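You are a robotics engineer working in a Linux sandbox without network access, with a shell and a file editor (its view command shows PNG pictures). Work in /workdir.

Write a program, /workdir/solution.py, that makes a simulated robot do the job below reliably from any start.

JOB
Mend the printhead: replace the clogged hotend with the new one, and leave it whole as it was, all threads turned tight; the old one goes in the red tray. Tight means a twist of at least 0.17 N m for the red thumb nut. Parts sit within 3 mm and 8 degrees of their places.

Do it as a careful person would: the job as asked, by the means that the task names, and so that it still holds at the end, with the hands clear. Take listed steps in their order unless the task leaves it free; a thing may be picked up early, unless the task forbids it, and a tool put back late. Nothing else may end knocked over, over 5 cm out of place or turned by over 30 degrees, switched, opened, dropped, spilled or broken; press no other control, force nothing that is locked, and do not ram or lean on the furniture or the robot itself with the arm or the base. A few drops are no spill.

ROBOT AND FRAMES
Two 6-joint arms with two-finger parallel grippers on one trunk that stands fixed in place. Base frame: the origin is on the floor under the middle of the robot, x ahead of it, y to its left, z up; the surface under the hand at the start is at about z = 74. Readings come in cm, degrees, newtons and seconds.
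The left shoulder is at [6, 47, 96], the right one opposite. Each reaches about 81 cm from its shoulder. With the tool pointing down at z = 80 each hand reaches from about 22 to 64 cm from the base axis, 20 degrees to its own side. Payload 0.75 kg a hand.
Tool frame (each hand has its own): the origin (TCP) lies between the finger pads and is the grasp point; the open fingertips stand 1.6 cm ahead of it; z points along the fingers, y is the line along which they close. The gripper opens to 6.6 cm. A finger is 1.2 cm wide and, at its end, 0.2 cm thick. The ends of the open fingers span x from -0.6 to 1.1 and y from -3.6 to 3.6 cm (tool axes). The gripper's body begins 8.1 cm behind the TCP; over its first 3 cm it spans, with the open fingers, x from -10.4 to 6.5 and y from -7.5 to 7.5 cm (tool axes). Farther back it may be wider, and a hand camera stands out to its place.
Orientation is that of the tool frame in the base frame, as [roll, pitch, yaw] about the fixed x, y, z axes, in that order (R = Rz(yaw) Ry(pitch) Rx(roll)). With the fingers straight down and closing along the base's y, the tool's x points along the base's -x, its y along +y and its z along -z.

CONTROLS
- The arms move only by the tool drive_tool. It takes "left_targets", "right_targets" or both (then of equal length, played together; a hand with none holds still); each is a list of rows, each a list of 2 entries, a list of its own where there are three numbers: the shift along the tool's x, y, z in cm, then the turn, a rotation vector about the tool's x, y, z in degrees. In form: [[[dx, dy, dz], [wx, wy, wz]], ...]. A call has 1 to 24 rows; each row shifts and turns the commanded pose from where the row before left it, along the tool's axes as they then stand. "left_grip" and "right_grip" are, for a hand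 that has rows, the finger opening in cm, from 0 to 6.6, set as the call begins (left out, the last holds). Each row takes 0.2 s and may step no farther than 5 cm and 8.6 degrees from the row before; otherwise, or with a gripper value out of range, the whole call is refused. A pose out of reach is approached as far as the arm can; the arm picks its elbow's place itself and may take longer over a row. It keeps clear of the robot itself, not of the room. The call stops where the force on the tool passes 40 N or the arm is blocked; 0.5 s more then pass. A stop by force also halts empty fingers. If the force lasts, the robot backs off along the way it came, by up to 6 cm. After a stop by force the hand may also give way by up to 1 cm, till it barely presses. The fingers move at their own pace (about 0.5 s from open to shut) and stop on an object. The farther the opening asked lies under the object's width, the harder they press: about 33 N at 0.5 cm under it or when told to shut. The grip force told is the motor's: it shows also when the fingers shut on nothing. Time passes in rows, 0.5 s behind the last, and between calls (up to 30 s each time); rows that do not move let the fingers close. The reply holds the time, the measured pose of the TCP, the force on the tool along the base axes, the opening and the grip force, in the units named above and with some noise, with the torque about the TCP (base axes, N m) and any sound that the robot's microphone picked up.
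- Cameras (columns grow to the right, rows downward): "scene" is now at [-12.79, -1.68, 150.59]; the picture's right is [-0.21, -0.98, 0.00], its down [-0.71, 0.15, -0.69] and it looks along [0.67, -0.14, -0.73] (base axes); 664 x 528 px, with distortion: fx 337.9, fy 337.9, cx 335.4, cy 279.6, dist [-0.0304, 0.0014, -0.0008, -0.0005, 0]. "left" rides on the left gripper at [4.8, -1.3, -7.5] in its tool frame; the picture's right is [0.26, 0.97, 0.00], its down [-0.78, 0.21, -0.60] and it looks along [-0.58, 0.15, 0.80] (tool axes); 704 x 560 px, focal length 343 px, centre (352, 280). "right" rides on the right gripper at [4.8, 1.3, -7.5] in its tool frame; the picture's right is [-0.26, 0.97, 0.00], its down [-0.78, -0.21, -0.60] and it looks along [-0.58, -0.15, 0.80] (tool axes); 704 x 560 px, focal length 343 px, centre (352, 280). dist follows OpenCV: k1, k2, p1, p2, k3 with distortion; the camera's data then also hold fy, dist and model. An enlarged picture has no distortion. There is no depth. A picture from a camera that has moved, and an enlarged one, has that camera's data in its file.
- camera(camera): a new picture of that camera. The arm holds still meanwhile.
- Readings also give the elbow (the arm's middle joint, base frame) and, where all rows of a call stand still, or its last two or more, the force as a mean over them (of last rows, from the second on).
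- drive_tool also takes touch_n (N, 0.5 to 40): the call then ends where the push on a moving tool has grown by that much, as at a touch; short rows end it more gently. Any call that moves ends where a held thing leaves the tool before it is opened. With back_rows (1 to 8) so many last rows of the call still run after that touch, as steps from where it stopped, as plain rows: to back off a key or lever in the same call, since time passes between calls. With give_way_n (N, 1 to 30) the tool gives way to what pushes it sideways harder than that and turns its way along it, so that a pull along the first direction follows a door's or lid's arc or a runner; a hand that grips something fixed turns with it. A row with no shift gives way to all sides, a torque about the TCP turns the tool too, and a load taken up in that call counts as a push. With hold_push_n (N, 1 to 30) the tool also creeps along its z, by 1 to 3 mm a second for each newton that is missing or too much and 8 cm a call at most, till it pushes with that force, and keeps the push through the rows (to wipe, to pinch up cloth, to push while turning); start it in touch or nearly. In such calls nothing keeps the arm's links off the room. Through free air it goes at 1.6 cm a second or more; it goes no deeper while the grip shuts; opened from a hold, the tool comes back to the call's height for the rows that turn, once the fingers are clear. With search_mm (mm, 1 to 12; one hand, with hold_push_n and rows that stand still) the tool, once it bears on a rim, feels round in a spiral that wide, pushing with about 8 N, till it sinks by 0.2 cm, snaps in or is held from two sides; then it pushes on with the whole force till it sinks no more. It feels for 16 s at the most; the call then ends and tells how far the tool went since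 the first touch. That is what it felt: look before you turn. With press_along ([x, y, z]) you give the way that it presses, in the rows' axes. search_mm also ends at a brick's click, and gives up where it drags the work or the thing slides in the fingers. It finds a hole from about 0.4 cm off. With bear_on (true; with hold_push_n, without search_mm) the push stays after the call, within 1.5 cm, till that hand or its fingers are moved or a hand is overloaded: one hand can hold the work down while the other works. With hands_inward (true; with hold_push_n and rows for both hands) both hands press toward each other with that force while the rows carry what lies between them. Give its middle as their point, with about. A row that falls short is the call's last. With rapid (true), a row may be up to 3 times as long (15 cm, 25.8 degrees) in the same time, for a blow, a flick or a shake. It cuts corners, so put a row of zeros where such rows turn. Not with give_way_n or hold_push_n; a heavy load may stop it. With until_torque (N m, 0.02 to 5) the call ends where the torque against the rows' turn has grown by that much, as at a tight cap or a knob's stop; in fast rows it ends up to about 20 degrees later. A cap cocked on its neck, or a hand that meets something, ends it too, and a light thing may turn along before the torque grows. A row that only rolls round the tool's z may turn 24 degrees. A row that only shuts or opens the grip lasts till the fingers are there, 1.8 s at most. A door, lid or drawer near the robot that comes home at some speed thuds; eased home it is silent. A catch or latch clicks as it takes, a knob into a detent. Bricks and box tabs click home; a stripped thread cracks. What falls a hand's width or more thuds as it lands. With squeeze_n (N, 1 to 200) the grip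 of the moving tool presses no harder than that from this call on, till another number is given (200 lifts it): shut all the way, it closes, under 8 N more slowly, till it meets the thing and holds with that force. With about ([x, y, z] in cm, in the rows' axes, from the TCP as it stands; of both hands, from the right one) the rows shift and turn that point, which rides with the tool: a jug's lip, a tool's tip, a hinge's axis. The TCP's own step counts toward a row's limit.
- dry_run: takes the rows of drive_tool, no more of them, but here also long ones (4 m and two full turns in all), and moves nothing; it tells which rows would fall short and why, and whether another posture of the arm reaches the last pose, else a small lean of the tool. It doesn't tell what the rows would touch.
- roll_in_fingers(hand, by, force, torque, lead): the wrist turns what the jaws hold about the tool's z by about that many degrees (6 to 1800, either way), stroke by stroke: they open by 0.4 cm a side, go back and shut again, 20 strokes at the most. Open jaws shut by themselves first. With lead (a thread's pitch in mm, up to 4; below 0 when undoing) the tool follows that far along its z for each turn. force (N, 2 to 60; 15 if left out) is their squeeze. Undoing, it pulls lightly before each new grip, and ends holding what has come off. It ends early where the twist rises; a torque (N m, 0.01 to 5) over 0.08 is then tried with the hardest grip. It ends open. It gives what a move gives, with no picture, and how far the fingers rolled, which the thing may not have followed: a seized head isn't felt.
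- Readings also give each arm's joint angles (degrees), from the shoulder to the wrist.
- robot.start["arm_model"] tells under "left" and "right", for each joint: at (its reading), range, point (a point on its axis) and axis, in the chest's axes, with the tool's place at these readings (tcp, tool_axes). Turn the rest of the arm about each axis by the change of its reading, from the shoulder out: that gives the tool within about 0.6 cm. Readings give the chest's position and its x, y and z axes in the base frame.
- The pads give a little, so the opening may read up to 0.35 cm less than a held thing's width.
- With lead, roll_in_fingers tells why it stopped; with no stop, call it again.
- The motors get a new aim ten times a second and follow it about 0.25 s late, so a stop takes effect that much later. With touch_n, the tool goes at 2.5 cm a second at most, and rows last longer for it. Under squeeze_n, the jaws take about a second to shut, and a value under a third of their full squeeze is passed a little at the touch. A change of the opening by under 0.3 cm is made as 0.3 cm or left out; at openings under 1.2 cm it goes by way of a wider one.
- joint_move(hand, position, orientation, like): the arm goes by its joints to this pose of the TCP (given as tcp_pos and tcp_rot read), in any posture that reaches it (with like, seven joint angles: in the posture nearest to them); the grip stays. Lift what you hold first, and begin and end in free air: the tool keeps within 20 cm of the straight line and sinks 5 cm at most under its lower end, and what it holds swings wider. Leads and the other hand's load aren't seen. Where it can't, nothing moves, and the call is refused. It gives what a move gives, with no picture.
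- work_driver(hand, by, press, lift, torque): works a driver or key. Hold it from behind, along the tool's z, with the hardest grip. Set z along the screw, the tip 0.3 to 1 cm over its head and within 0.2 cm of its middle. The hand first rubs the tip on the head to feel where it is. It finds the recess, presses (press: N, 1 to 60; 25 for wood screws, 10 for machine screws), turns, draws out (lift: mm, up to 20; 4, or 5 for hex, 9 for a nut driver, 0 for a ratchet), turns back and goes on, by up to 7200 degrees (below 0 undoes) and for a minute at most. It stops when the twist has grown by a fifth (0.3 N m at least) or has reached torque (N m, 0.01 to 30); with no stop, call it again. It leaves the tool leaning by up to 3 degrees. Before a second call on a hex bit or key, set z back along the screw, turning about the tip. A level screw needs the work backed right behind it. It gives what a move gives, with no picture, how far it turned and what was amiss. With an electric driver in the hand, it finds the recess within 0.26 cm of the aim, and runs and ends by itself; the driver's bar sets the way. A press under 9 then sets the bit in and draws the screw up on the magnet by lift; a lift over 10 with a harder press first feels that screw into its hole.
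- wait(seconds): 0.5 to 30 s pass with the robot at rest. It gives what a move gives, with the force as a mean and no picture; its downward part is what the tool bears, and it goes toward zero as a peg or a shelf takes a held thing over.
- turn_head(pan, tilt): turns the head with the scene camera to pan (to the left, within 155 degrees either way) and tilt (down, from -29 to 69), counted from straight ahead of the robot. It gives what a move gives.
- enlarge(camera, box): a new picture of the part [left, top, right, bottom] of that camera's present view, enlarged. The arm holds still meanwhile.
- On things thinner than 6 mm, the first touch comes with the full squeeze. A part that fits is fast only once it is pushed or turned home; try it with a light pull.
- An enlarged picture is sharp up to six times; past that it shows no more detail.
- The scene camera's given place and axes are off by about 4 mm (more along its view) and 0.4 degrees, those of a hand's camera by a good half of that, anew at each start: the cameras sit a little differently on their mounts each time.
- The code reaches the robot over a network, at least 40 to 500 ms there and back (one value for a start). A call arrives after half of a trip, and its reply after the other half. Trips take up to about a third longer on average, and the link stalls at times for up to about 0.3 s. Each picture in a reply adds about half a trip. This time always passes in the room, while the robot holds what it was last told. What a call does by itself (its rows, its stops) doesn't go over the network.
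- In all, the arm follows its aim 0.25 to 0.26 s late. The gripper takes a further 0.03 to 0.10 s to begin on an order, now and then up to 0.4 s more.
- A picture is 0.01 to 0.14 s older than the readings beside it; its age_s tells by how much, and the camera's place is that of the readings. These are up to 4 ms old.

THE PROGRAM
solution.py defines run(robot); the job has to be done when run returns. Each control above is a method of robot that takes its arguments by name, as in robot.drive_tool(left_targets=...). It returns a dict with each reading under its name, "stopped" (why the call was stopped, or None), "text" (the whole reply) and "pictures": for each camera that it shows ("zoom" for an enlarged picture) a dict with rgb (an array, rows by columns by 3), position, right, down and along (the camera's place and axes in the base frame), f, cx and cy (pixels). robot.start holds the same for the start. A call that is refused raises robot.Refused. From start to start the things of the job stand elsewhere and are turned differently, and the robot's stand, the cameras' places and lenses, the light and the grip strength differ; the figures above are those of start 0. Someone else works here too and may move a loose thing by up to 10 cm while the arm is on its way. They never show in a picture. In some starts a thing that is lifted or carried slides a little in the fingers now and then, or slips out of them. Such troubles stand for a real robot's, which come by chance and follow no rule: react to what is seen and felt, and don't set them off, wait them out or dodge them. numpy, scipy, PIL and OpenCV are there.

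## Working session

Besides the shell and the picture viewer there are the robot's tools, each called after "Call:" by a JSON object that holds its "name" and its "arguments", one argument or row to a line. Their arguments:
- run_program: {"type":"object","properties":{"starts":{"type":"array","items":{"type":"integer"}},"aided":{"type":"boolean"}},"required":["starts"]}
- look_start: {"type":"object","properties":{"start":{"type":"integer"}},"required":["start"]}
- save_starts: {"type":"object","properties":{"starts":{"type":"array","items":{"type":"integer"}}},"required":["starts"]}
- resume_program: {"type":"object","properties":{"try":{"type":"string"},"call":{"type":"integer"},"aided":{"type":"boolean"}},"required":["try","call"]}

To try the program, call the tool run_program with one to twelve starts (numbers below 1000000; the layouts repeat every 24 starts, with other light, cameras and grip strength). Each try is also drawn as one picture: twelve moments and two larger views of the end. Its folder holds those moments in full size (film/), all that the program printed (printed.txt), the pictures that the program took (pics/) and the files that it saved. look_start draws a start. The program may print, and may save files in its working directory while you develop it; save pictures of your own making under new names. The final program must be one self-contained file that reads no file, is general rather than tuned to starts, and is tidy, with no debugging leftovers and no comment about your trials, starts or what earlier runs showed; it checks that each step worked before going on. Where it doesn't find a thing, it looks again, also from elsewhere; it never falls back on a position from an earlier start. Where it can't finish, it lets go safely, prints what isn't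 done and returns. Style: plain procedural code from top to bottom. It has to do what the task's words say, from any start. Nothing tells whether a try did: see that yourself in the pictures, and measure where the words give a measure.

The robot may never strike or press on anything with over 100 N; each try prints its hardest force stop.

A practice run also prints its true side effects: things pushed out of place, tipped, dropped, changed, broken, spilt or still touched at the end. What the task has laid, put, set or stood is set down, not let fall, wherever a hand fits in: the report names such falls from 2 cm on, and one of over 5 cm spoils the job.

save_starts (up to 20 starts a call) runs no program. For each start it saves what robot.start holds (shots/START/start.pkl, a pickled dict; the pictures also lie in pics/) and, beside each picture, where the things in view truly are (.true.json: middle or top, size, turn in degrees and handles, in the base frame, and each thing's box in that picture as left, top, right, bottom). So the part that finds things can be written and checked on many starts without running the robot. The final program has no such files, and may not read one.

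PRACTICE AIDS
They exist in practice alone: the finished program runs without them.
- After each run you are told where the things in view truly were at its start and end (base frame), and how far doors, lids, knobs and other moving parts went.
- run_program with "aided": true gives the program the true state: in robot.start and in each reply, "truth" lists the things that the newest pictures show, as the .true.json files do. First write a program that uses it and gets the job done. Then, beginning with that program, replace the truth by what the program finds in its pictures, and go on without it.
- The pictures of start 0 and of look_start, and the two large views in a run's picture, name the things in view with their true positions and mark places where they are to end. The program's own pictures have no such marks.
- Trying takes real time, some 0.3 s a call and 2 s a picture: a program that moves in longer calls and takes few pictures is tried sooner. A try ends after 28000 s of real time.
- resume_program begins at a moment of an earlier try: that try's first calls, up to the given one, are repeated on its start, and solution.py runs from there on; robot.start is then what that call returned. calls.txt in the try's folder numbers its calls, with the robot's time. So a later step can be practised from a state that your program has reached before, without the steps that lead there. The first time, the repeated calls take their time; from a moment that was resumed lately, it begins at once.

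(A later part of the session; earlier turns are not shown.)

```bash
cd /workdir && cat src/c_vision.py src/d_arm.py
```

```text
# ---------------------------------------------------------------- pictures

HUES = {"red": (3, 13, 0.22), "yellow": (45, 12, 0.28), "blue": (221, 22, 0.22), "purple": (272, 24, 0.12)}
PAINTS = list(HUES) + ["plain", "dot", "hole", "finger", "base", "unsure"]
NOTHING = len(PAINTS)


def camera_pose(pic):
    T = np.eye(4)
    T[:3, :3] = Rotation.from_matrix(np.array([pic["right"], pic["down"], pic["along"]]).T).as_matrix()
    T[:3, 3] = pic["position"]
    return T


def project(pic, points):
    """Pixels of points that are given in the camera's frame."""
    return points[..., :2] / np.maximum(points[..., 2:], 0.1) * pic["f"] + [pic["cx"], pic["cy"]]


def rays(pic, pixels):
    flat = (np.asarray(pixels, float) - [pic["cx"], pic["cy"]]) / pic["f"]
    return np.concatenate([flat, np.ones_like(flat[..., :1])], axis=-1)


def prepare(pic):
    """Add to a picture its smoothed, white-balanced colours and, for each paint, how much every pixel looks like it."""
    if "dist" in pic:
        K = np.array([[pic["f"], 0, pic["cx"]], [0, pic["f"], pic["cy"]], [0, 0, 1]])
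        pic = dict(pic, rgb=cv2.undistort(pic["rgb"], K, np.array(pic["dist"], float)))
    rgb = cv2.GaussianBlur(pic["rgb"].astype(np.float32) / 255, (0, 0), 0.8)
    few = rgb[::8, ::8].reshape(-1, 3)
    grey = few[(few.min(1) > 0.75 * few.max(1)) & (few.min(1) > 0.1) & (few.max(1) < 0.97)]
    rgb /= np.median(np.r_[grey / grey.mean(1, keepdims=True), np.ones((100, 3))], axis=0).astype(np.float32)
    hue = cv2.cvtColor(rgb, cv2.COLOR_RGB2HSV)[..., 0]
    top = rgb.max(2)
    saturation = (top - rgb.min(2)) / (top + 0.06)
    maps = [np.clip((saturation - least) / 0.14, 0, 1) * np.clip(3 - 2 * np.abs(wrap(hue - middle)) / width, 0, 1)
            for middle, width, least in HUES.values()]
    return dict(pic, smooth=np.sqrt(rgb), paint=np.dstack(maps).astype(np.float32), pose=camera_pose(pic))


def sample(image, pixels):
    pixels = pixels.astype(np.float32)
    return cv2.remap(image, pixels[..., 0], pixels[..., 1], cv2.INTER_LINEAR, borderMode=cv2.BORDER_REPLICATE)


def in_picture(pic, pixels, margin=0):
    rows, columns = pic["rgb"].shape[:2]
    return (pixels >= margin).all(-1) & (pixels[..., 0] < columns - margin) & (pixels[..., 1] < rows - margin)


def cast(scene, directions):
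    """Depth, paint and owner of what rays from the camera meet first; scene lists (model, pose in the camera)."""
    depth = np.full(len(directions), np.inf)
    paint = np.full(len(directions), NOTHING)
    owner = np.full(len(directions), -1)
    for number, (model, T) in enumerate(scene):
        eye, ways = inv(T)[:3, 3], directions @ T[:3, :3]
        units = ways / np.linalg.norm(ways, axis=1, keepdims=True)
        for part in model:
            to_middle = part["middle"] - eye
            near = np.flatnonzero(to_middle @ to_middle - (units @ to_middle) ** 2 < part["radius"] ** 2)
            if not len(near):
                continue
            slope = ways[near] @ part["planes"][:, :3].T + 1e-12
            t = -(part["planes"][:, :3] @ eye + part["planes"][:, 3]) / slope
            enter, leave = np.where(slope < 0, t, 0).max(1), np.where(slope > 0, t, np.inf).min(1)
            hit = (enter < leave) & (enter < depth[near])
            depth[near[hit]], paint[near[hit]], owner[near[hit]] = enter[hit], PAINTS.index(part["paint"]), number
    return depth, paint, owner


def outline(pic, model, T, others=(), spacing=5.0, creases=False):
    """Visible edge points of a model: the points, their outward normals in the picture and the paints on both sides."""
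    eye = np.r_[inv(T)[:3, 3], 1]
    points, ways, middles = [], [], []
    for part in model:
        e = part["edges"]
        front = np.c_[e[:, 6:10] @ eye > 0, e[:, 10:14] @ eye > 0]
        e = e[front.any(1) if creases and len(e) == 12 else front[:, 0] != front[:, 1]]
        ends = [project(pic, apply(T, e[:, k:k + 3])) for k in (0, 3)]
        run = np.r_[0, np.cumsum(np.minimum(np.linalg.norm(ends[1] - ends[0], axis=1), 1500) + 1e-6)]
        at = np.arange(spacing / 2, run[-1], spacing)
        k = np.searchsorted(run, at) - 1
        way = e[k, 3:6] - e[k, :3]
        points.append(e[k, :3] + way * ((at - run[k]) / (run[k + 1] - run[k]))[:, None])
        ways.append(way / np.linalg.norm(way, axis=1, keepdims=True))
        middles.append(np.tile(part["points"].mean(0), (len(k), 1)))
    points, ways, middles = map(np.concatenate, (points, ways, middles))
    seen = apply(T, points)
    pixels = project(pic, seen)
    keep = in_picture(pic, pixels, 4) & (seen[:, 2] > 1)
    points, ways, middles, seen, pixels = points[keep], ways[keep], middles[keep], seen[keep], pixels[keep]
    normals = (project(pic, apply(T, points + 0.01 * ways)) - pixels)[:, ::-1] * [1, -1]
    normals /= np.linalg.norm(normals, axis=1, keepdims=True) + 1e-12
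    normals *= np.sign(((pixels - project(pic, apply(T, middles))) * normals).sum(1, keepdims=True))
    scene = [(model, T)] + list(others)
    depth, paint, owner = (v.reshape(4, -1) for v in cast(
        scene, rays(pic, np.concatenate([pixels + normals * step for step in (-0.2, 0.2, -2, 2)]))))
    keep = (depth[1] > seen[:, 2] - 0.03 - 3 * seen[:, 2] / pic["f"]) & (owner[0] == 0) & (paint[0] == paint[2])
    keep &= (paint[1] == paint[3]) & ~np.isin(paint[0], [PAINTS.index("unsure"), PAINTS.index("base")])
    keep &= (paint[1] != PAINTS.index("unsure")) | ((owner[1] > 0) & (depth[1] > seen[:, 2]))
    keep &= (paint[1] != PAINTS.index("finger")) | (owner[1] == 0)
    keep &= (paint[0] != paint[1]) | (creases & (paint[0] == PAINTS.index("plain")))
    return points[keep], normals[keep], paint[0, keep], paint[1, keep]


def find_edges(pic, pixels, normals, inner, outer, reach):
    """For each edge point, how far along its normal the picture has that edge, and how clear it is."""
    steps = np.arange(-reach - 3, reach + 4)
    line = pixels[:, None] + normals[:, None] * steps[:, None]
    colour, paint = sample(pic["smooth"], line), sample(pic["paint"], line)
    paint = np.concatenate([paint, np.zeros(paint.shape[:2] + (NOTHING + 1 - len(HUES),))], axis=2)
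    index = np.arange(len(pixels))
    which = paint[index, :, inner] - paint[index, :, outer]
    change = np.linalg.norm(colour[:, 2:] - colour[:, :-2], axis=2)
    step = (which[:, :-6] + which[:, 1:-5] - which[:, 5:-1] - which[:, 6:]) / 2
    brighter = (colour[:, 5:-1] - colour[:, 1:-5]).mean(2)
    dark = np.isin(inner, [PAINTS.index("hole"), PAINTS.index("finger")])[:, None]
    coloured = ((inner < len(HUES)) | (outer < len(HUES)))[:, None]
    light = (inner == PAINTS.index("dot"))[:, None]
    fits = np.where(dark, brighter / 0.08, np.where(coloured, step / 0.7, np.where(light, -brighter, abs(brighter)) / 0.08))
    mirrored = (np.isin(inner, [PAINTS.index("blue"), PAINTS.index("plain")]) & (outer == PAINTS.index("red")))[:, None]
    fits = np.where(mirrored, np.maximum(fits, abs(brighter) / 0.08), fits)
    middle = change[:, 2:-2]
    peak = (middle >= change[:, 1:-3]) & (middle >= change[:, 3:-1]) & in_picture(pic, line[:, 3:-3], 2)
    clear = np.clip(fits, 0, 1) * middle / (middle + 0.04) * peak
    best = np.argmax(clear * (1 - 0.5 * (steps[3:-3] / (reach + 1)) ** 2), axis=1)
    before, at, after = (change[index, best + k] for k in (1, 2, 3))
    fraction = np.clip((before - after) / (2 * np.minimum(before - 2 * at + after, -1e-6)), -0.5, 0.5)
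    return best - reach + fraction, clear[index, best]


def fit(pic, model, T, spread, others=(), reach=0.5, creases=False, within=0.035, axes=np.eye(3)):
    """Move a model (pose T in the camera's frame) onto its edges in a picture.

    spread tells how far each of its six coordinates may change (along axes, if they are not its own), reach how far to search and within how exact it is.
    Returns the pose, the share of the expected edge points that were found, and what they tell of each coordinate.
    """
    prior, scale = T, pic["f"] / max(T[2, 3], 4)
    axes = np.kron(np.eye(2), axes)
    stiffness = axes.T @ np.diag(1 / np.square(spread)) @ axes
    least = max(4.0, 2 * (within - 0.02) * scale)
    window = float(np.clip(reach * scale, least, 70))
    for _ in range(14):
        points, normals, inner, outer = outline(pic, model, T, others, 4 + window / 8, creases)
        if len(points) < 12:
            return T, 0.0, np.zeros((6, 6))
        pixels = project(pic, apply(T, points))
        offset, clear = find_edges(pic, pixels, normals, inner, outer, int(window))
        found = pixels + normals * offset[:, None]
        slopes = np.stack([((project(pic, apply(nudge(T, step), points)) - pixels) * normals).sum(1) * 1000
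                           for step in np.eye(6) / 1000], axis=1)
        width = max(window / 3, 1.0)
        for _ in range(4):
            miss = ((found - project(pic, apply(T, points))) * normals).sum(1)
            weight = clear * (clear > 0.12) / (1 + (miss / width) ** 2) ** 2 / (2 * width) ** 2
            T = nudge(T, np.linalg.solve(slopes.T @ (slopes * weight[:, None]) + stiffness,
                                         slopes.T @ (weight * miss) - stiffness @ gap_between(prior, T)))
        miss = ((found - project(pic, apply(T, points))) * normals).sum(1)
        good = (clear > 0.12) & (abs(miss) < max(1.5, within * scale))
        moved = np.abs(project(pic, apply(T, points)) - pixels).max()
        if window <= least and moved < 0.4:
            break
        window = max(least, min(window, max(window * 0.55, moved)))
    return T, float(good.mean()), slopes[good].T @ slopes[good] / 4


# ---------------------------------------------------------------- the arms' geometry

SIDE = {"left": 1, "right": -1}
SHOULDER = {hand: np.array([6.0, 47.0 * side, 96.0]) for hand, side in SIDE.items()}
ELBOW_OFFSET, UPPER_ARM, FOREARM, HAND = 5.955, 30.0, 30.0, 19.97
MOUNT = {"left": shift(4.83, -1.255, -7.5) @ turn(-31.17, -23.98, 72.45),
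         "right": shift(4.83, 1.255, -7.5) @ turn(-25.70, -33.36, 100.81)}


def forward(hand, q):
    s = -SIDE[hand]
    return (shift(*SHOULDER[hand]) @ turn(z=s * q[0]) @ turn(y=q[1]) @ shift(ELBOW_OFFSET, 0, UPPER_ARM) @ turn(y=q[2])
            @ shift(z=FOREARM) @ turn(z=s * q[3]) @ turn(y=q[4]) @ turn(z=s * q[5]) @ shift(z=HAND))


def joints_for(hand, T):
    """The six joint angles for a tool pose, or a stack of them, with the arm stretched where it is out of reach."""
    s = -SIDE[hand]
    wrist = T[..., :3, 3] - HAND * T[..., :3, 2] - SHOULDER[hand]
    upper, skew = np.hypot(ELBOW_OFFSET, UPPER_ARM), np.degrees(np.arctan2(ELBOW_OFFSET, UPPER_ARM))
    bend = np.arccos(np.clip(((wrist ** 2).sum(-1) - upper ** 2 - FOREARM ** 2) / (2 * upper * FOREARM), -1, 1))
    shoulder = np.degrees(np.arctan2(np.hypot(wrist[..., 0], wrist[..., 1]), wrist[..., 2])
                          - np.arctan2(FOREARM * np.sin(bend), upper + FOREARM * np.cos(bend))) - skew
    waist, elbow = heading(wrist), np.degrees(bend) + skew
    forearm = Rotation.from_euler("ZY", np.stack([waist, shoulder + elbow], -1), degrees=True)
    roll, pitch, spin = (forearm.inv() * Rotation.from_matrix(T[..., :3, :3])).as_euler("ZYZ", degrees=True).T
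    return np.stack([s * waist, shoulder, elbow, s * roll, pitch, s * spin], -1)
```

```bash
cd /workdir && cat src/e_move.py
```

```text
# ---------------------------------------------------------------- moving

PLAY = np.array([0.06, 0.75, 0.2, 0.1, 0.15, 0.2])
LEAST_STEP = np.array([0.03, 0.08, 0.08, 0.08, 0.08, 0.2])
HEAD_DOUBT = np.square([1.5, 1.5, 6])
world = {}
things = {}


def begin(robot):
    """The guess holds both arms' joint offsets and then the printhead's x, y and yaw; the doubt is its covariance."""
    world.update(robot=robot, guess=np.zeros(15), dragged=np.eye(4), blocked=[], head_camera_error=np.eye(4),
                 doubt=np.diag(np.r_[np.square([1.5, 1.5, 1.5, 3, 3, 3] * 2), HEAD_DOUBT]))
    for hand in SIDE:
        world[hand] = {"mount": MOUNT[hand], "lens": robot.start["pictures"][hand], "width": 0.0,
                       "aim": joints_for(hand, tool_reading(robot.start, hand)), "sag": np.zeros(6), "play": PLAY.copy(),
                       "spread": np.array([np.diag([1.0, (0.05 + 0.4 * play) ** 2]) for play in PLAY])}
    take_readings(robot.start)
    for name in KINDS:
        things[name] = {"on": "printhead", "pose": HOMES.get(name, np.eye(4)), "lost": False, "rough": False}
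    for name in ("tray", "new hotend"):
        things[name]["on"] = "table"
    for name in ("printhead", "tray", "new hotend"):
        things[name].update(pose=np.eye(4), lost=True)


def tool_reading(reply, hand):
    T = shift(*reply[hand + "_tcp_pos"])
    by_joints = forward(hand, np.delete(reply[hand + "_joint angles"], 2))
    told = Rotation.from_euler("xyz", reply[hand + "_tcp_rot"], degrees=True).as_matrix()
    T[:3, :3] = Rotation.from_matrix([told, by_joints[:3, :3]]).mean().as_matrix()
    return T


def take_readings(reply):
    for hand in SIDE:
        world[hand].update(read=joints_for(hand, tool_reading(reply, hand)), gap=reply[hand + "_finger_gap"],
                           twist=reply[hand + "_torque"][2])
    return reply


def offsets(hand, guess=None):
    guess = world["guess"] if guess is None else guess
    return guess[:6] if hand == "left" else guess[6:12]


def tool(hand):
    """Where the tool truly is."""
    return forward(hand, world[hand]["read"] + offsets(hand))


def head_pose(guess=None):
    x, y, yaw = (world["guess"] if guess is None else guess)[12:]
    return shift(x, y, TABLE_Z) @ turn(z=yaw)


def frame_of(holder):
    return np.eye(4) if holder == "table" else head_pose() if holder == "printhead" else tool(holder)


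def place_of(name):
    return frame_of(things[name]["on"]) @ things[name]["pose"]


def level(T):
    """The pose that a hotend at pose T would have if it were not rolled about its axis."""
    return T @ turn(y=np.degrees(np.arctan2(T[2, 0], T[2, 2])))


def note(name, T, on):
    """Remember where a part is, and whether the table, the printhead or a hand carries it."""
    if on not in SIDE and name in NUTS:
        T = shift(*T[:3, 3]) @ (turn() if tilt(T) < 10 else turn(z=heading(T[:3, 2]) + 90) @ turn(x=tilt(T)))
    if on not in SIDE and KINDS[name] is HOTEND and T[2, 2] < 0:
        T = T @ turn(y=180)
    if name == "tray":
        T = shift(*T[:2, 3], TABLE_Z) @ turn(z=heading(T[:3, 0]))
    things[name].update(on=on, pose=inv(frame_of(on)) @ T, lost=False)


def held_by(hand):
    return next((name for name in things if things[name]["on"] == hand), None)


def lose(name):
    if name != "printhead":
        note(name, place_of(name), "table")
    things[name]["lost"] = True


def send(hand, aims, wait=False, **options):
    """Drive the motors' aim through a list of joint angles, if asked to after the fingers have moved."""
    arm = world[hand]
    steps = [arm["aim"]] * (1 + wait)
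    for q in aims:
        step = gap_between(forward(hand, steps[-1]), forward(hand, q))
        pieces = 1 if (q[:5] == steps[-1][:5]).all() else int(max(norm(step[:3]) / 4.6, norm(step[3:]) / 8.2)) + 1
        steps += list(np.linspace(steps[-1], q, pieces + 1)[1:])
    rows = [gap_between(forward(hand, p), forward(hand, q)).reshape(2, 3).tolist() for p, q in zip(steps, steps[1:])]
    if "grip" in options:
        options[hand + "_grip"] = float(options.pop("grip"))
    for first in range(0, len(rows), 24):
        reply = take_readings(world["robot"].drive_tool(**{hand + "_targets": rows[first:first + 24]}, **options))
        debug_reply(hand, reply, len(rows), options)  # dbg
        stopped = reply["stopped"] or ("out of reach" if "out of reach" in reply["text"] else None)
        if stopped:
            arm["aim"] = arm["read"] - (0 if "measured" in reply["text"] else arm["sag"])
            arm["spread"][:, 0, 0] += 0.3
            break
        arm["aim"] = steps[min(first + 24, len(rows))]
    name = held_by(hand)
    if name and arm["gap"] < max(arm["width"] - 0.7, 0.25):
        lose(name)
        raise Mishap(f"the {name} slipped out of the fingers")
    if stopped and "until_torque" not in options:
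        world["blocked"].append(tool(hand))
        raise Mishap(f"the {hand} arm was stopped: {stopped}")


def ease_off(hand):
    send(hand, [world[hand]["read"] - world[hand]["sag"]])


def line(hand, target, speed):
    """Joint angles (as they read) along the straight way to a pose."""
    start = tool(hand)
    q0, q1 = world[hand]["read"] + offsets(hand), joints_for(hand, target)
    n = int(np.ceil(max(norm(target[:3, 3] - start[:3, 3]) / speed, np.abs(q1 - q0).max() / 7.0, 1e-3)))
    while True:
        poses = [start] + [moved_to(forward(hand, q0 + (q1 - q0) * t), start[:3, 3] * (1 - t) + target[:3, 3] * t)
                           for t in np.arange(1, n + 1) / n]
        if max(norm(gap_between(A, B)[3:]) for A, B in zip(poses, poses[1:])) < 7.5:
            return joints_for(hand, np.array(poses[1:])) - offsets(hand)
        n += 1


def learn_from_miss(arm, way, miss, distance):
    """Kalman update of each moved joint's sag and play from how far it missed its goal."""
    arm["spread"][:, 0, 0] += np.square((0.1 + 0.05 * distance) * (0.15 + 0.5 * PLAY))
    arm["spread"][:, 1, 1] += np.square(0.03 * PLAY)
    for j in np.flatnonzero(way):
        slope, spread = np.array([1, -way[j]]), arm["spread"][j]
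        gain = spread @ slope / (slope @ spread @ slope + (0.03 + 0.15 * PLAY[j]) ** 2)
        arm["sag"][j] = np.clip(arm["sag"][j] + gain[0] * miss[j], -3, 3)
        arm["play"][j] = np.clip(arm["play"][j] + gain[1] * miss[j], 0, 0.3 + 2 * PLAY[j])
        spread -= np.outer(gain, slope @ spread)


def move(hand, target, speed=3.0, free=True, **options):
    """Go straight to a pose, leading each joint by its play.  A move through free air must get there."""
    arm = world[hand]
    before, distance = arm["read"].copy(), norm(gap_between(tool(hand), target) * [1, 1, 1, 0.2, 0.2, 0.1])
    path = line(hand, target, speed)
    aims, aim, last, way = [], arm["aim"], before, np.zeros(6)
    for q in path:
        go = np.abs(q - last) > LEAST_STEP
        way = np.where(go, np.sign(q - last), way)
        lead = way * arm["play"] - arm["sag"]
        if not aims and len(path) > 1:
            aims.append(np.where(go, before + lead, aim))
        aim, last = np.where(way != 0, q + lead, aim), np.where(go, q, last)
        aims.append(aim)
    send(hand, aims, **options)
    debug_move(hand, target, way, arm["read"] - path[-1], distance, free)  # dbg
    if free and norm((target - tool(hand))[:3, 3]) > 1.3 + 0.12 * distance:
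        world["blocked"].append(tool(hand))
        ease_off(hand)
        arm["aim"] = arm["read"] - arm["sag"]
        raise Mishap(f"the {hand} hand met something")
    if free:
        learn_from_miss(arm, way, arm["read"] - path[-1], distance)


def off_by(hand, target):
    """How far the tool is from a pose: a miss along the fingers and a turn count for less than one across them."""
    step = gap_between(tool(hand), target)
    return max(norm(step[:2]), abs(step[2]) * 0.4, norm(step[3:]) * 0.07)


def settle(hand, target, within=0.07, tries=7, **options):
    """Move until the tool rests at a pose."""
    for n in range(tries):
        if off_by(hand, target) < within * (1 + n / tries):
            break
        move(hand, target, **options)


def grip(hand, opening, **options):
    send(hand, [], wait=True, grip=opening, **options)


def spin_to(hand, angle, **options):
    """Roll the tool round its own axis till the wrist reads that angle."""
    aim, by = world[hand]["aim"], angle - world[hand]["read"][5]
    n = int(abs(by) / 23.5) + 1
    send(hand, [aim + np.eye(6)[5] * by * k / n for k in range(1, n + 1)], "grip" in options, **options)


def with_spin(hand, T, angle):
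    return forward(hand, np.r_[joints_for(hand, T)[:5], angle + offsets(hand)[5]])


def leaned_in(hand, T, pivot=None):
    """A pose, leaned toward the shoulder as far as is needed to reach it."""
    pivot = T[:3, 3] if pivot is None else pivot
    way = pivot - SHOULDER[hand]
    for angle in range(0, 46, 2):
        leaned = shift(*pivot) @ turn(*np.array([way[1], -way[0]]) * angle / norm(way[:2])) @ shift(*-pivot) @ T
        if (joints_for(hand, leaned) - offsets(hand))[2] > 33:
            break
    return leaned


def standing(*but):
    """The things whose place is known and that no hand holds."""
    return [name for name in things if not things[name]["lost"] and things[name]["on"] not in SIDE and name not in but
            and not (things[name]["on"] == "printhead" and things["printhead"]["lost"])]


def body_of(name):
    return apply(place_of(name), points_of(KINDS[name]["model"]))


def travel(hand, target):
    """Go to a pose up, across and down, high enough to clear what stands on the way; empty fingers open wide."""
    start, fingers = tool(hand), {} if held_by(hand) else {"grip": 6.6}
    if norm((target - start)[:2, 3]) > 1 or norm(gap_between(start, target)[3:]) > 10:
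        way = np.linspace(start[:2, 3], target[:2, 3], 30)
        tops = [body[:, 2].max() for body in map(body_of, standing())
                if np.linalg.norm(body[::3, None, :2] - way, axis=2).min() < 7.5]
        hanging = max(2.0, start[2, 3] - body_of(held_by(hand))[:, 2].min()) if held_by(hand) else 2.0
        clear = max(tops + [TABLE_Z + 3.5]) + hanging + 1.5
        if start[2, 3] < clear - 0.5:
            move(hand, leaned_in(hand, moved_to(start, [*start[:2, 3], clear])), speed=2)
        if target[2, 3] < clear - 0.5:
            move(hand, leaned_in(hand, moved_to(target, [*target[:2, 3], clear])), **fingers)
    move(hand, leaned_in(hand, target), **fingers)


def park(hand):
    """Bring a hand out of the other's way and out of the head camera's view."""
    target = shift(28, 42 * SIDE[hand], 102) @ STRAIGHT_DOWN
    if norm((target - tool(hand))[:3, 3]) > 6:
        if tool(hand)[2, 3] < TABLE_Z + 14:
            move(hand, leaned_in(hand, moved_to(tool(hand), [*tool(hand)[:2, 3], TABLE_Z + 15])), speed=2)
        move(hand, target, speed=4.5)


def use(hand):
    park("left" if hand == "right" else "right")
```

```bash
cd /workdir && cat src/f_look.py
```

```text
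# ---------------------------------------------------------------- looking

CELL = 0.25
GRID = np.stack(np.meshgrid(np.arange(14, 70, CELL), np.arange(-42, 56, CELL), [TABLE_Z], indexing="ij"), -1)[:, :, 0]


def eye(hand):
    return tool(hand) @ world[hand]["mount"]


def enlarged(camera, whole, points):
    """An enlarged picture round some points, which are given in the camera's frame."""
    size = np.array(whole["rgb"].shape[1::-1], float)
    pixels = np.clip(project(whole, points), 0, size)
    half = size / 2 * np.clip((np.ptp(pixels, axis=0) / size).max(), 1 / 5, 1)
    middle = np.clip((pixels.min(0) + pixels.max(0)) / 2, half, size - half)
    corners = [int(round(v)) for v in np.r_[middle - half, middle + half]]
    return prepare(world["robot"].enlarge(camera=camera, box=corners)["pictures"]["zoom"])


def look(hand, points, margin):
    """A picture by a hand's camera of some points and a margin round them."""
    points = np.concatenate([points + step for step in corners_of(*[(-margin, margin)] * 2, [0])])
    pic = enlarged(hand, world[hand]["lens"], apply(inv(eye(hand)), points))
    world[hand]["read"] = joints_for(hand, pic["pose"] @ inv(MOUNT[hand]))
    pic.update(hand=hand)
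    debug_picture(pic)  # dbg
    return pic


def overview(pan, tilt_down):
    """A picture of the table by the head camera, with the arms out of the way."""
    for hand in SIDE:
        park(hand)
    world["robot"].turn_head(pan=pan, tilt=tilt_down)
    whole = world["robot"].camera(camera="scene")["pictures"]["scene"]
    pic = enlarged("scene", whole, apply(inv(camera_pose(whole)), corners_of((20, 68), (-38, 55), [TABLE_Z])))
    pic.update(hand=None, pose=world["head_camera_error"] @ pic["pose"])
    debug_picture(pic)  # dbg
    return pic


def seen_from(pic):
    return eye(pic["hand"]) if pic["hand"] else pic["pose"]


def on_printhead():
    return [name for name in things if things[name]["on"] == "printhead" and name != "printhead"]


def model_of(name):
    """A thing's model; the printhead's includes the parts that sit on it."""
    mounted = on_printhead() if name == "printhead" else []
    return KINDS[name]["model"] + [solid(apply(things[other]["pose"], part["points"]), part["paint"])
                                   for other in mounted for part in KINDS[other]["model"]]


def all_but(pic, name):
    """The models and poses in the camera of all else that a picture may show."""
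    hand = pic["hand"]
    names = standing(name, *(on_printhead() if name == "printhead" else []))
    names += [held_by(hand)] if hand and held_by(hand) not in (None, name) else []
    scene = [(KINDS[other]["model"], inv(seen_from(pic)) @ place_of(other)) for other in names]
    return scene + ([(finger_model(world[hand]["gap"]), inv(world[hand]["mount"]))] if hand else [])


def calibrate_mount(hand):
    """Find where the camera truly sits from the fingertips in its picture."""
    pic = look(hand, apply(tool(hand), corners_of((-1.5, 2), (-4.5, 4.5), (-1, 2.5))), 0)
    T, share, _ = fit(pic, finger_model(world[hand]["gap"]), inv(MOUNT[hand]), [0.25] * 6, reach=0.7)
    log("mount", hand, gap_between(inv(MOUNT[hand]), T), share)  # dbg
    if share > 0.7:
        world[hand]["mount"] = inv(T)
    return share > 0.7


def head_in_camera(hand, guess):
    return inv(forward(hand, world[hand]["read"] + offsets(hand, guess)) @ world[hand]["mount"]) @ head_pose(guess)


def doubt_head():
    """Forget how well the printhead's place was known."""
    world["doubt"][12:] = world["doubt"][:, 12:] = 0
    world["doubt"][12:, 12:] = np.diag(HEAD_DOUBT)


def learn_from_head(hand, T, information):
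    """Kalman update of the joints' offsets and the printhead's place from its pose T in a hand's camera."""
    noise = inv(information + np.eye(6) * 1e-3) + np.diag(np.square([0.005] * 3 + [0.04] * 3))
    drift = np.diag(np.square([0.03, 0.05, 0.05, 0.08, 0.08, 0.08] * 2 + [0.03, 0.03, 0.1]))
    new = guess = world["guess"]
    for n in range(3):
        expected = head_in_camera(hand, new)
        slopes = np.stack([gap_between(expected, head_in_camera(hand, new + step)) * 100 for step in np.eye(15) / 100], 1)
        miss = gap_between(expected, T) + slopes @ (new - guess)
        if n == 0 and miss @ inv(slopes @ (world["doubt"] + drift) @ slopes.T + noise) @ miss > 60:
            log("head jumped", miss)  # dbg
            doubt_head()
        doubt = world["doubt"] + drift
        gain = doubt @ slopes.T @ inv(slopes @ doubt @ slopes.T + noise)
        new = guess + gain @ miss
    world.update(guess=new, doubt=(np.eye(15) - gain @ slopes) @ doubt)


def fit_thing(pic, name, T, reach):
    """Fit a thing from a pose T in the camera.

    The printhead is finally fitted without its loose parts.  A nut's lobes are not modelled and its tilt
    shows poorly, so it keeps its tilt unless that has clearly changed.
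    """
    kind, others = KINDS[name], all_but(pic, name)
    if kind is HEAD:
        T = fit(pic, model_of(name), T, [2, 2, 2, 6, 6, 6], others, reach)[0]
        mounted = [(KINDS[other]["model"], T @ things[other]["pose"]) for other in on_printhead()]
        return fit(pic, HEAD["model"], T, [2, 2, 2, 6, 6, 6], others + mounted, 0.15)
    if kind is NUT:
        free = fit(pic, NUT["model"], T, [0.5, 0.5, 0.5, 5, 5, 1], others, reach, within=NUT["within"])
        if norm(gap_between(T, free[0])[3:]) > 6:
            return free
        return fit(pic, NUT["model"], moved_to(T, free[0][:3, 3]), [0.5] * 3 + [0.05] * 3, others, 0.1, within=NUT["within"])
    return fit(pic, kind["model"], T, [0.5, 0.5, 0.5, 6, 12, 6], others, reach, kind is HOTEND, kind["within"])


def with_depth_of(T, known, within):
    """A shiny part's distance is measured poorly: keep the known one if the part has not moved across the view."""
    sight = T[:3, 3] / norm(T[:3, 3])
    slid = sight * (known[:3, 3] @ sight)
    return moved_to(T, slid) if norm(slid - known[:3, 3]) < within and norm(slid - T[:3, 3]) < 0.6 else T


def above_table(pic, name, T):
    """A pose that lies too deep in the table is slid back along the line of sight."""
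    sight = T[:3, 3] - seen_from(pic)[:3, 3]
    sunk = TABLE_Z - 0.4 - apply(T, points_of(KINDS[name]["model"]))[:, 2].min()
    return shift(*sight / sight[2] * max(sunk, 0)) @ T


def fit_roll(pic, name, T):
    """Only the heater block's edges tell how a hotend is rolled, so all rolls are tried; the known one is favoured."""
    others = all_but(pic, name)
    fits = [fit(pic, HOTEND["model"], T @ turn(y=roll), [0.3, 0.3, 0.3, 3, 4, 3], others, 0.12, True, HOTEND["within"])
            for roll in range(-90, 90, 10)]
    return max(fits, key=lambda f: f[1] - 0.0003 * norm(gap_between(T, f[0])[3:]))


def slipped(pic, name):
    """The likeliest poses in the camera of a held part that has slid or swung between the fingers."""
    kind, pinch, fingers = KINDS[name], tool(pic["hand"]) @ shift(z=1.15), all_but(pic, name)[-1:]
    tried = [pinch @ shift(x, 0, z) @ turn(y=swing) @ inv(pinch) @ place_of(name)
             for swing in range(-105, 106, 15) for x in np.linspace(-1.2, 1.2, 5) for z in np.linspace(-0.5, 1.5, 5)]
    paints = unexplained(pic, kind["model"], fingers)
    overlaps = [overlap_of(pic, paints, kind["model"], T, kind["size"], fingers) for T in tried]
    return [inv(seen_from(pic)) @ tried[k] for k in np.argsort(overlaps)[-10:]]


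def measure(pic, name, place=None):
    """Refine a thing's place (the known one, if none is given) from a hand's picture; tells whether it was there."""
    expected = inv(seen_from(pic)) @ (place_of(name) if place is None else place)
    starts = [(expected, reach, 0.8) for reach in (0.15, 0.5, 1.5)]
    if KINDS[name] is HOTEND and things[name]["on"] == "table":
        starts += [(expected @ shift(x=0.35 * way) @ turn(y=18 * way), 0.15, 0.8) for way in (1, -1)]
    if KINDS[name] is HOTEND:
        starts += [(expected @ shift(y=along), 0.25, 0.68) for along in (0.4, -0.4, 0.8, -0.8)]

    def merit(result):
        return result[1] - min(0.12, 0.08 * norm(gap_between(expected, result[0]) * [1, 1, 1, 0.06, 0.03, 0.06]))

    T, share, information = expected, 0.0, None
    for start, reach, enough in starts:
        if merit((T, share)) < enough - 0.03:
            T, share, information = max((T, share, information), fit_thing(pic, name, start, reach), key=merit)
    if things[name]["on"] in SIDE and merit((T, share)) < 0.6:
        T, share, information = max([(T, share, information)] + [fit_thing(pic, name, start, 0.5) for start in slipped(pic, name)], key=merit)
    if name == "new hotend" and 0.3 < share < 0.88:
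        rolled = fit_roll(pic, name, T)
        if rolled[1] > (share + 0.02 if things[name]["on"] == "table" else max(share + 0.1, 0.75)):
            T, share, information = rolled
    if KINDS[name] is HOTEND and things[name]["on"] == "printhead":
        T = with_depth_of(T, inv(seen_from(pic)) @ head_pose() @ HOMES[name], 0.15)
    elif KINDS[name] is HOTEND and things[name]["on"] in SIDE:
        T = with_depth_of(T, expected, 0.05)
    debug_measure(pic, name, expected, T, share)  # dbg
    if share < 0.5:
        return False
    if name == "printhead":
        learn_from_head(pic["hand"], T, information)
    else:
        note(name, above_table(pic, name, seen_from(pic) @ T), things[name]["on"])
    return True


def resting(name, R, x, y, height=TABLE_Z):
    """The pose of a thing that lies at x, y on a level surface, turned by R."""
    return shift(x, y, height - apply(R, points_of(KINDS[name]["model"]))[:, 2].min()) @ R


def pixel_grid(low, high, counts):
    return np.stack(np.meshgrid(*map(np.linspace, low, high, counts)), -1)


def unexplained(pic, model, scene):
    """Where a picture has a model's paints, leaving out those of the things in a scene."""
    size = np.array(pic["rgb"].shape[1::-1])
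    pixels = pixel_grid((0, 0), size - 1, size // 4)
    depth, paint, _ = (v.reshape(pixels.shape[:2]) for v in cast(scene, rays(pic, pixels.reshape(-1, 2))))
    known = np.dstack([paint == k for k in range(len(HUES))]).astype(np.uint8)
    slack = int(0.8 * pic["f"] / (seen_from(pic)[2, 3] - TABLE_Z) / 4) + 1
    wanted = np.isin(list(HUES), [part["paint"] for part in model])
    return pic["paint"] * wanted * (1 - cv2.resize(cv2.dilate(known, np.ones((3, 3)), iterations=slack), size.tolist()))


def patches_of(pic, paint, size):
    """The places on the table with most of a paint within a thing's size."""
    points = GRID + [0, 0, 1.8]
    seen = apply(inv(seen_from(pic)), points)
    pixels = project(pic, seen)
    flat = sample(paint, pixels) * in_picture(pic, pixels) * (seen[..., 2] > 1)
    dense = cv2.GaussianBlur(flat, (0, 0), size / 2 / CELL)
    window = 2 * int(size / CELL) + 1
    peaks = (dense == cv2.dilate(dense, np.ones((window, window)))) & (dense > 0.08)
    return points[peaks][np.argsort(-dense[peaks])][:6]


def paints_round(pic, paints, model, T, size, others):
    """A coarse grid of pixels round a model at pose T, the paints seen there and those that the model would show."""
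    T = inv(seen_from(pic)) @ T
    centre, half = project(pic, T[:3, 3]), 2.4 * size * pic["f"] / max(T[2, 3], 1)
    pixels = pixel_grid(centre - half, centre + half, (60, 60))
    _, paint, owner = (v.reshape(60, 60, 1) for v in cast([(model, T)] + others, rays(pic, pixels.reshape(-1, 2))))
    drawn = (paint == np.arange(len(HUES))) & (owner == 0)
    return pixels, sample(paints, pixels) * in_picture(pic, pixels)[..., None], np.float32(drawn)


def slide_onto(pic, paints, model, T, size):
    """Slide a model over the table, from pose T, to where it covers most of the paints round it."""
    camera, rim = seen_from(pic), 12
    for _ in range(2):
        pixels, seen, drawn = paints_round(pic, paints, model, T, size, [])
        scores = cv2.matchTemplate(cv2.GaussianBlur(seen, (0, 0), 1), drawn[rim:-rim, rim:-rim], cv2.TM_CCORR)
        column, row = cv2.minMaxLoc(scores)[3]
        there, here = rays(pic, pixels[30, 30] + [pixels[row, column] - pixels[rim, rim], (0, 0)]) @ camera[:3, :3].T
        T = shift(*(there / there[2] - here / here[2]) * (TABLE_Z + 1.8 - camera[2, 3])) @ T
    return T


def overlap_of(pic, paints, model, T, size, others):
    """How well a model at pose T matches the paints round it, from 0 to 1."""
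    pixels, seen, drawn = (v[12:-12, 12:-12] for v in paints_round(pic, paints, model, T, size, others))
    drawn = drawn * in_picture(pic, pixels)[..., None]
    return np.minimum(drawn, seen).sum() / (np.maximum(drawn, seen).sum() + 1)


def likeliest(pic, name, paints, spots, rests, height, count):
    """The poses that best cover the paints, of a thing lying at some spots in some ways and turned any way round."""
    model, size, fingers = model_of(name), KINDS[name]["size"], all_but(pic, name)[-1:] if pic["hand"] else []
    tried = [slide_onto(pic, paints, model, resting(name, turn(z=yaw) @ rest, *spot[:2], height), size)
             for spot in spots for rest in rests for yaw in range(0, 360, 360 if name in NUTS and abs(rest[2, 2]) > 0.99 else 20)]
    overlaps = np.array([overlap_of(pic, paints, model, T, size, fingers) for T in tried])
    return [tried[k] for k in np.argsort(-overlaps)[:count] if overlaps[k] > 0.3]


def rated(pic, name, paints, guess):
    """Fit a thing from a guess at its pose; returns how well it then matches (0 if too poorly) and the pose."""
    kind, model, others, camera = KINDS[name], model_of(name), all_but(pic, name), seen_from(pic)
    spread = [1, 1, 1, 5, 5, 12] if pic["hand"] else [1, 1, 0.4, 3, 3, 12]
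    T, share, _ = fit(pic, model, inv(camera) @ guess, spread, others, 0.8, kind is HOTEND, kind["within"], guess[:3, :3])
    overlap = overlap_of(pic, paints, model, camera @ T, kind["size"], others)
    log("  guess", name, (camera @ T)[:3, 3], heading((camera @ T)[:3, 0]), tilt(camera @ T), overlap, share)  # dbg
    likely = overlap > 0.45 and share > (0.45 if pic["hand"] or kind["size"] > 5 else 0.25)
    return overlap * share * (likely or (pic["hand"] is not None and overlap > 0.3 and share > 0.65)), camera @ T


def locate(pic, name, near):
    """The pose at which a picture shows a thing, lying on the table or, failing that, fallen onto something; or None."""
    kind, paints = KINDS[name], unexplained(pic, model_of(name), all_but(pic, name))
    spots = [spot for spot in patches_of(pic, paints[..., PAINTS.index(kind["paint"])], kind["size"])
             if near is None or norm(spot[:2] - near) < 25]
    guesses = [head_pose() @ HOMES[name]] if name in HOMES and near is not None else []
    for rest in kind["rests"]:
        guesses += likeliest(pic, name, paints, spots, [rest], TABLE_Z, 3)
    found = [(0.0, None)] + [rated(pic, name, paints, guess) for guess in guesses]
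    if pic["hand"] and "tumbles" in kind and max(score for score, _ in found) < 0.55:
        guesses = [guess @ turn(y=roll) for height in (1.2, 3.2)
                   for guess in likeliest(pic, name, paints, spots[:2], kind["tumbles"], TABLE_Z + height, 5)
                   for roll in range(0, 180, 30 if kind is HOTEND else 180)]
        found += [(0.9 * score, place) for score, place in (rated(pic, name, paints, guess) for guess in guesses)]
    return max(found, key=lambda option: option[0])[1]


def search(pic, name, near=None):
    """Look for a lost thing in a picture; tells whether it was found."""
    place = locate(pic, name, near)
    if place is None:
        return False
    if name == "printhead":
        world["guess"][12:] = *place[:2, 3], heading(place[:3, 0])
        doubt_head()
        things[name]["lost"] = False
    else:
        on_top = name in HOMES and not things["printhead"]["lost"] and (abs((inv(head_pose()) @ place)[:2, 3]) < [6.5, 5.8]).all()
        note(name, above_table(pic, name, place), "printhead" if on_top else "table")
    things[name]["rough"] = True
    return True


def view_from(hand, point, swing, distance=21):
    """Aim a hand's camera at a point, from its shoulder's side but swung round by some angle."""
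    use(hand)
    R = turn(z=heading(point - SHOULDER[hand]) + swing) @ STRAIGHT_DOWN @ turn(y=10)
    travel(hand, leaned_in(hand, moved_to(R, point - apply(R @ MOUNT[hand], [0, 0, distance])), point))


def find(name):
    """Look for a thing whose place is not known: by the head camera, then from above by the hands' cameras."""
    last = place_of(name)[:2, 3] if norm(place_of(name)[:2, 3]) else None
    if search(overview(5, 52), name, last):
        return
    spots = [(x, y) for x in (34, 48) for y in (30, 10, -15)]
    for x, y in spots if last is None else [last] + sorted(spots, key=lambda spot: norm(spot - last))[:3]:
        hand, point = "left" if y > 0 else "right", np.array([x, y, TABLE_Z + 2])
        for swing in (0, 80, -80):
            view_from(hand, point, swing, 27)
            if search(look(hand, point[None], 14), name):
                return
    if not search(overview(-10, 58), name):
        raise GiveUp(f"the {name} is nowhere to be seen")


def see(hand, *names):
    """Measure some things in one picture, searching round about for any that is not where it was."""
    bodies = [body_of(name)[8 if name == "printhead" else 0:] for name in names]
    pic = look(hand, np.concatenate(bodies), 4 if things[names[0]]["rough"] else 0.9)
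    for name in names:
        if not things[name]["rough"] and measure(pic, name):
            continue
        if things[name]["on"] == hand:
            raise Mishap(f"the {name} is not seen in the fingers")
        last, allowed = place_of(name)[:3, 3], 15 if things[name]["rough"] else 3
        lose(name)
        if not search(pic, name, last[:2]):
            pic = look(hand, last[None], 14)
            search(pic, name, last[:2])
        if things[name]["lost"] or not measure(pic, name) or norm(place_of(name)[:3, 3] - last) > allowed:
            raise Mishap(f"the {name} is not where it was")
        things[name]["rough"] = False


def nearest_hand(point):
    return min(SIDE, key=lambda hand: norm(point[:2] - SHOULDER[hand][:2]))


def make_sure_of(name):
    """Find a thing if it is lost, and look at it from close by if it has been seen only roughly."""
    if things[name]["lost"]:
        find(name)
    if things[name]["rough"]:
        point = place_of(name)[:3, 3]
        view_from(nearest_hand(point), point, 0, 19 if KINDS[name]["size"] < 5 else 26)
        see(nearest_hand(point), name)


def take_stock():
    """Look over the table for things that have been moved."""
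    pic = overview(5, 52)
    for name in standing(*on_printhead()):
        last = place_of(name)[:2, 3]
        place = locate(pic, name, last)
        if place is not None and 2 < norm(place[:2, 3] - last) < 13:
            log("moved", name, last, place[:2, 3])  # dbg
            search(pic, name, last)


def calibrate(hand):
    """Learn an arm's errors from three views of the printhead."""
    for swing in (0, 55, -55):
        view_from(hand, apply(head_pose(), [0, 0, 4]), swing)
        pic = look(hand, body_of("printhead"), 3)
        place = locate(pic, "printhead", None)
        if (place is not None and norm((place - head_pose())[:2, 3]) > 7) or not (
                measure(pic, "printhead", place) or measure(pic, "printhead")):
            lose("printhead")
            raise Mishap("the printhead is not where it was")
        things["printhead"]["rough"] = False


def map_table(pic):
    """Mark where something unknown stands on the table, how far smaller specks are, and where the table ends."""
    seen = apply(inv(pic["pose"]), GRID)
    shade = np.log(sample(pic["smooth"], project(pic, seen)) ** 2 + 0.03)
    edges = np.abs(cv2.GaussianBlur(shade, (0, 0), 0.8) - cv2.GaussianBlur(shade, (0, 0), 1.6)).max(2) > 0.016
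    known = cast(all_but(pic, None), (seen / seen[..., 2:]).reshape(-1, 3))[2].reshape(edges.shape) >= 0
    edges &= cv2.dilate(known.astype(np.uint8), np.ones((3, 3)), iterations=int(1.5 / CELL)) == 0
    _, labels, stats, _ = cv2.connectedComponentsWithStats(cv2.dilate(edges.astype(np.uint8), np.ones((3, 3))))
    clutter = edges & (stats[:, 2:4].max(1) * CELL > 4)[labels]
    across = cv2.dilate(edges.astype(np.uint8), np.ones((7, 3)))[:, np.abs(GRID[0, :, 1]) < 30].mean(1)
    edge = np.flatnonzero((across > 0.6) & (GRID[:, 0, 0] < head_pose()[0, 3])).max(initial=3) - 3
    clutter[:edge] = clutter[-1] = clutter[:, 0] = clutter[:, -1] = True
    world.update(clutter=clutter | ~in_picture(pic, project(pic, seen)), edge=GRID[edge, 0, 0],
                 to_speck=cv2.distanceTransform(1 - edges.astype(np.uint8), cv2.DIST_L2, 5) * CELL)


def cells_of(points):
    return np.round((points[..., :2] - GRID[0, 0, :2]) / CELL).astype(np.int32)


def room(*but):
    """For each cell of the table, how far it lies from the nearest thing or edge."""
    taken = world["clutter"].astype(np.uint8)
    for name in standing(*but):
        cv2.fillConvexPoly(taken, cv2.convexHull(cells_of(body_of(name))[:, ::-1].copy()), 1)
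    return cv2.distanceTransform(1 - taken, cv2.DIST_L2, 5) * CELL
```

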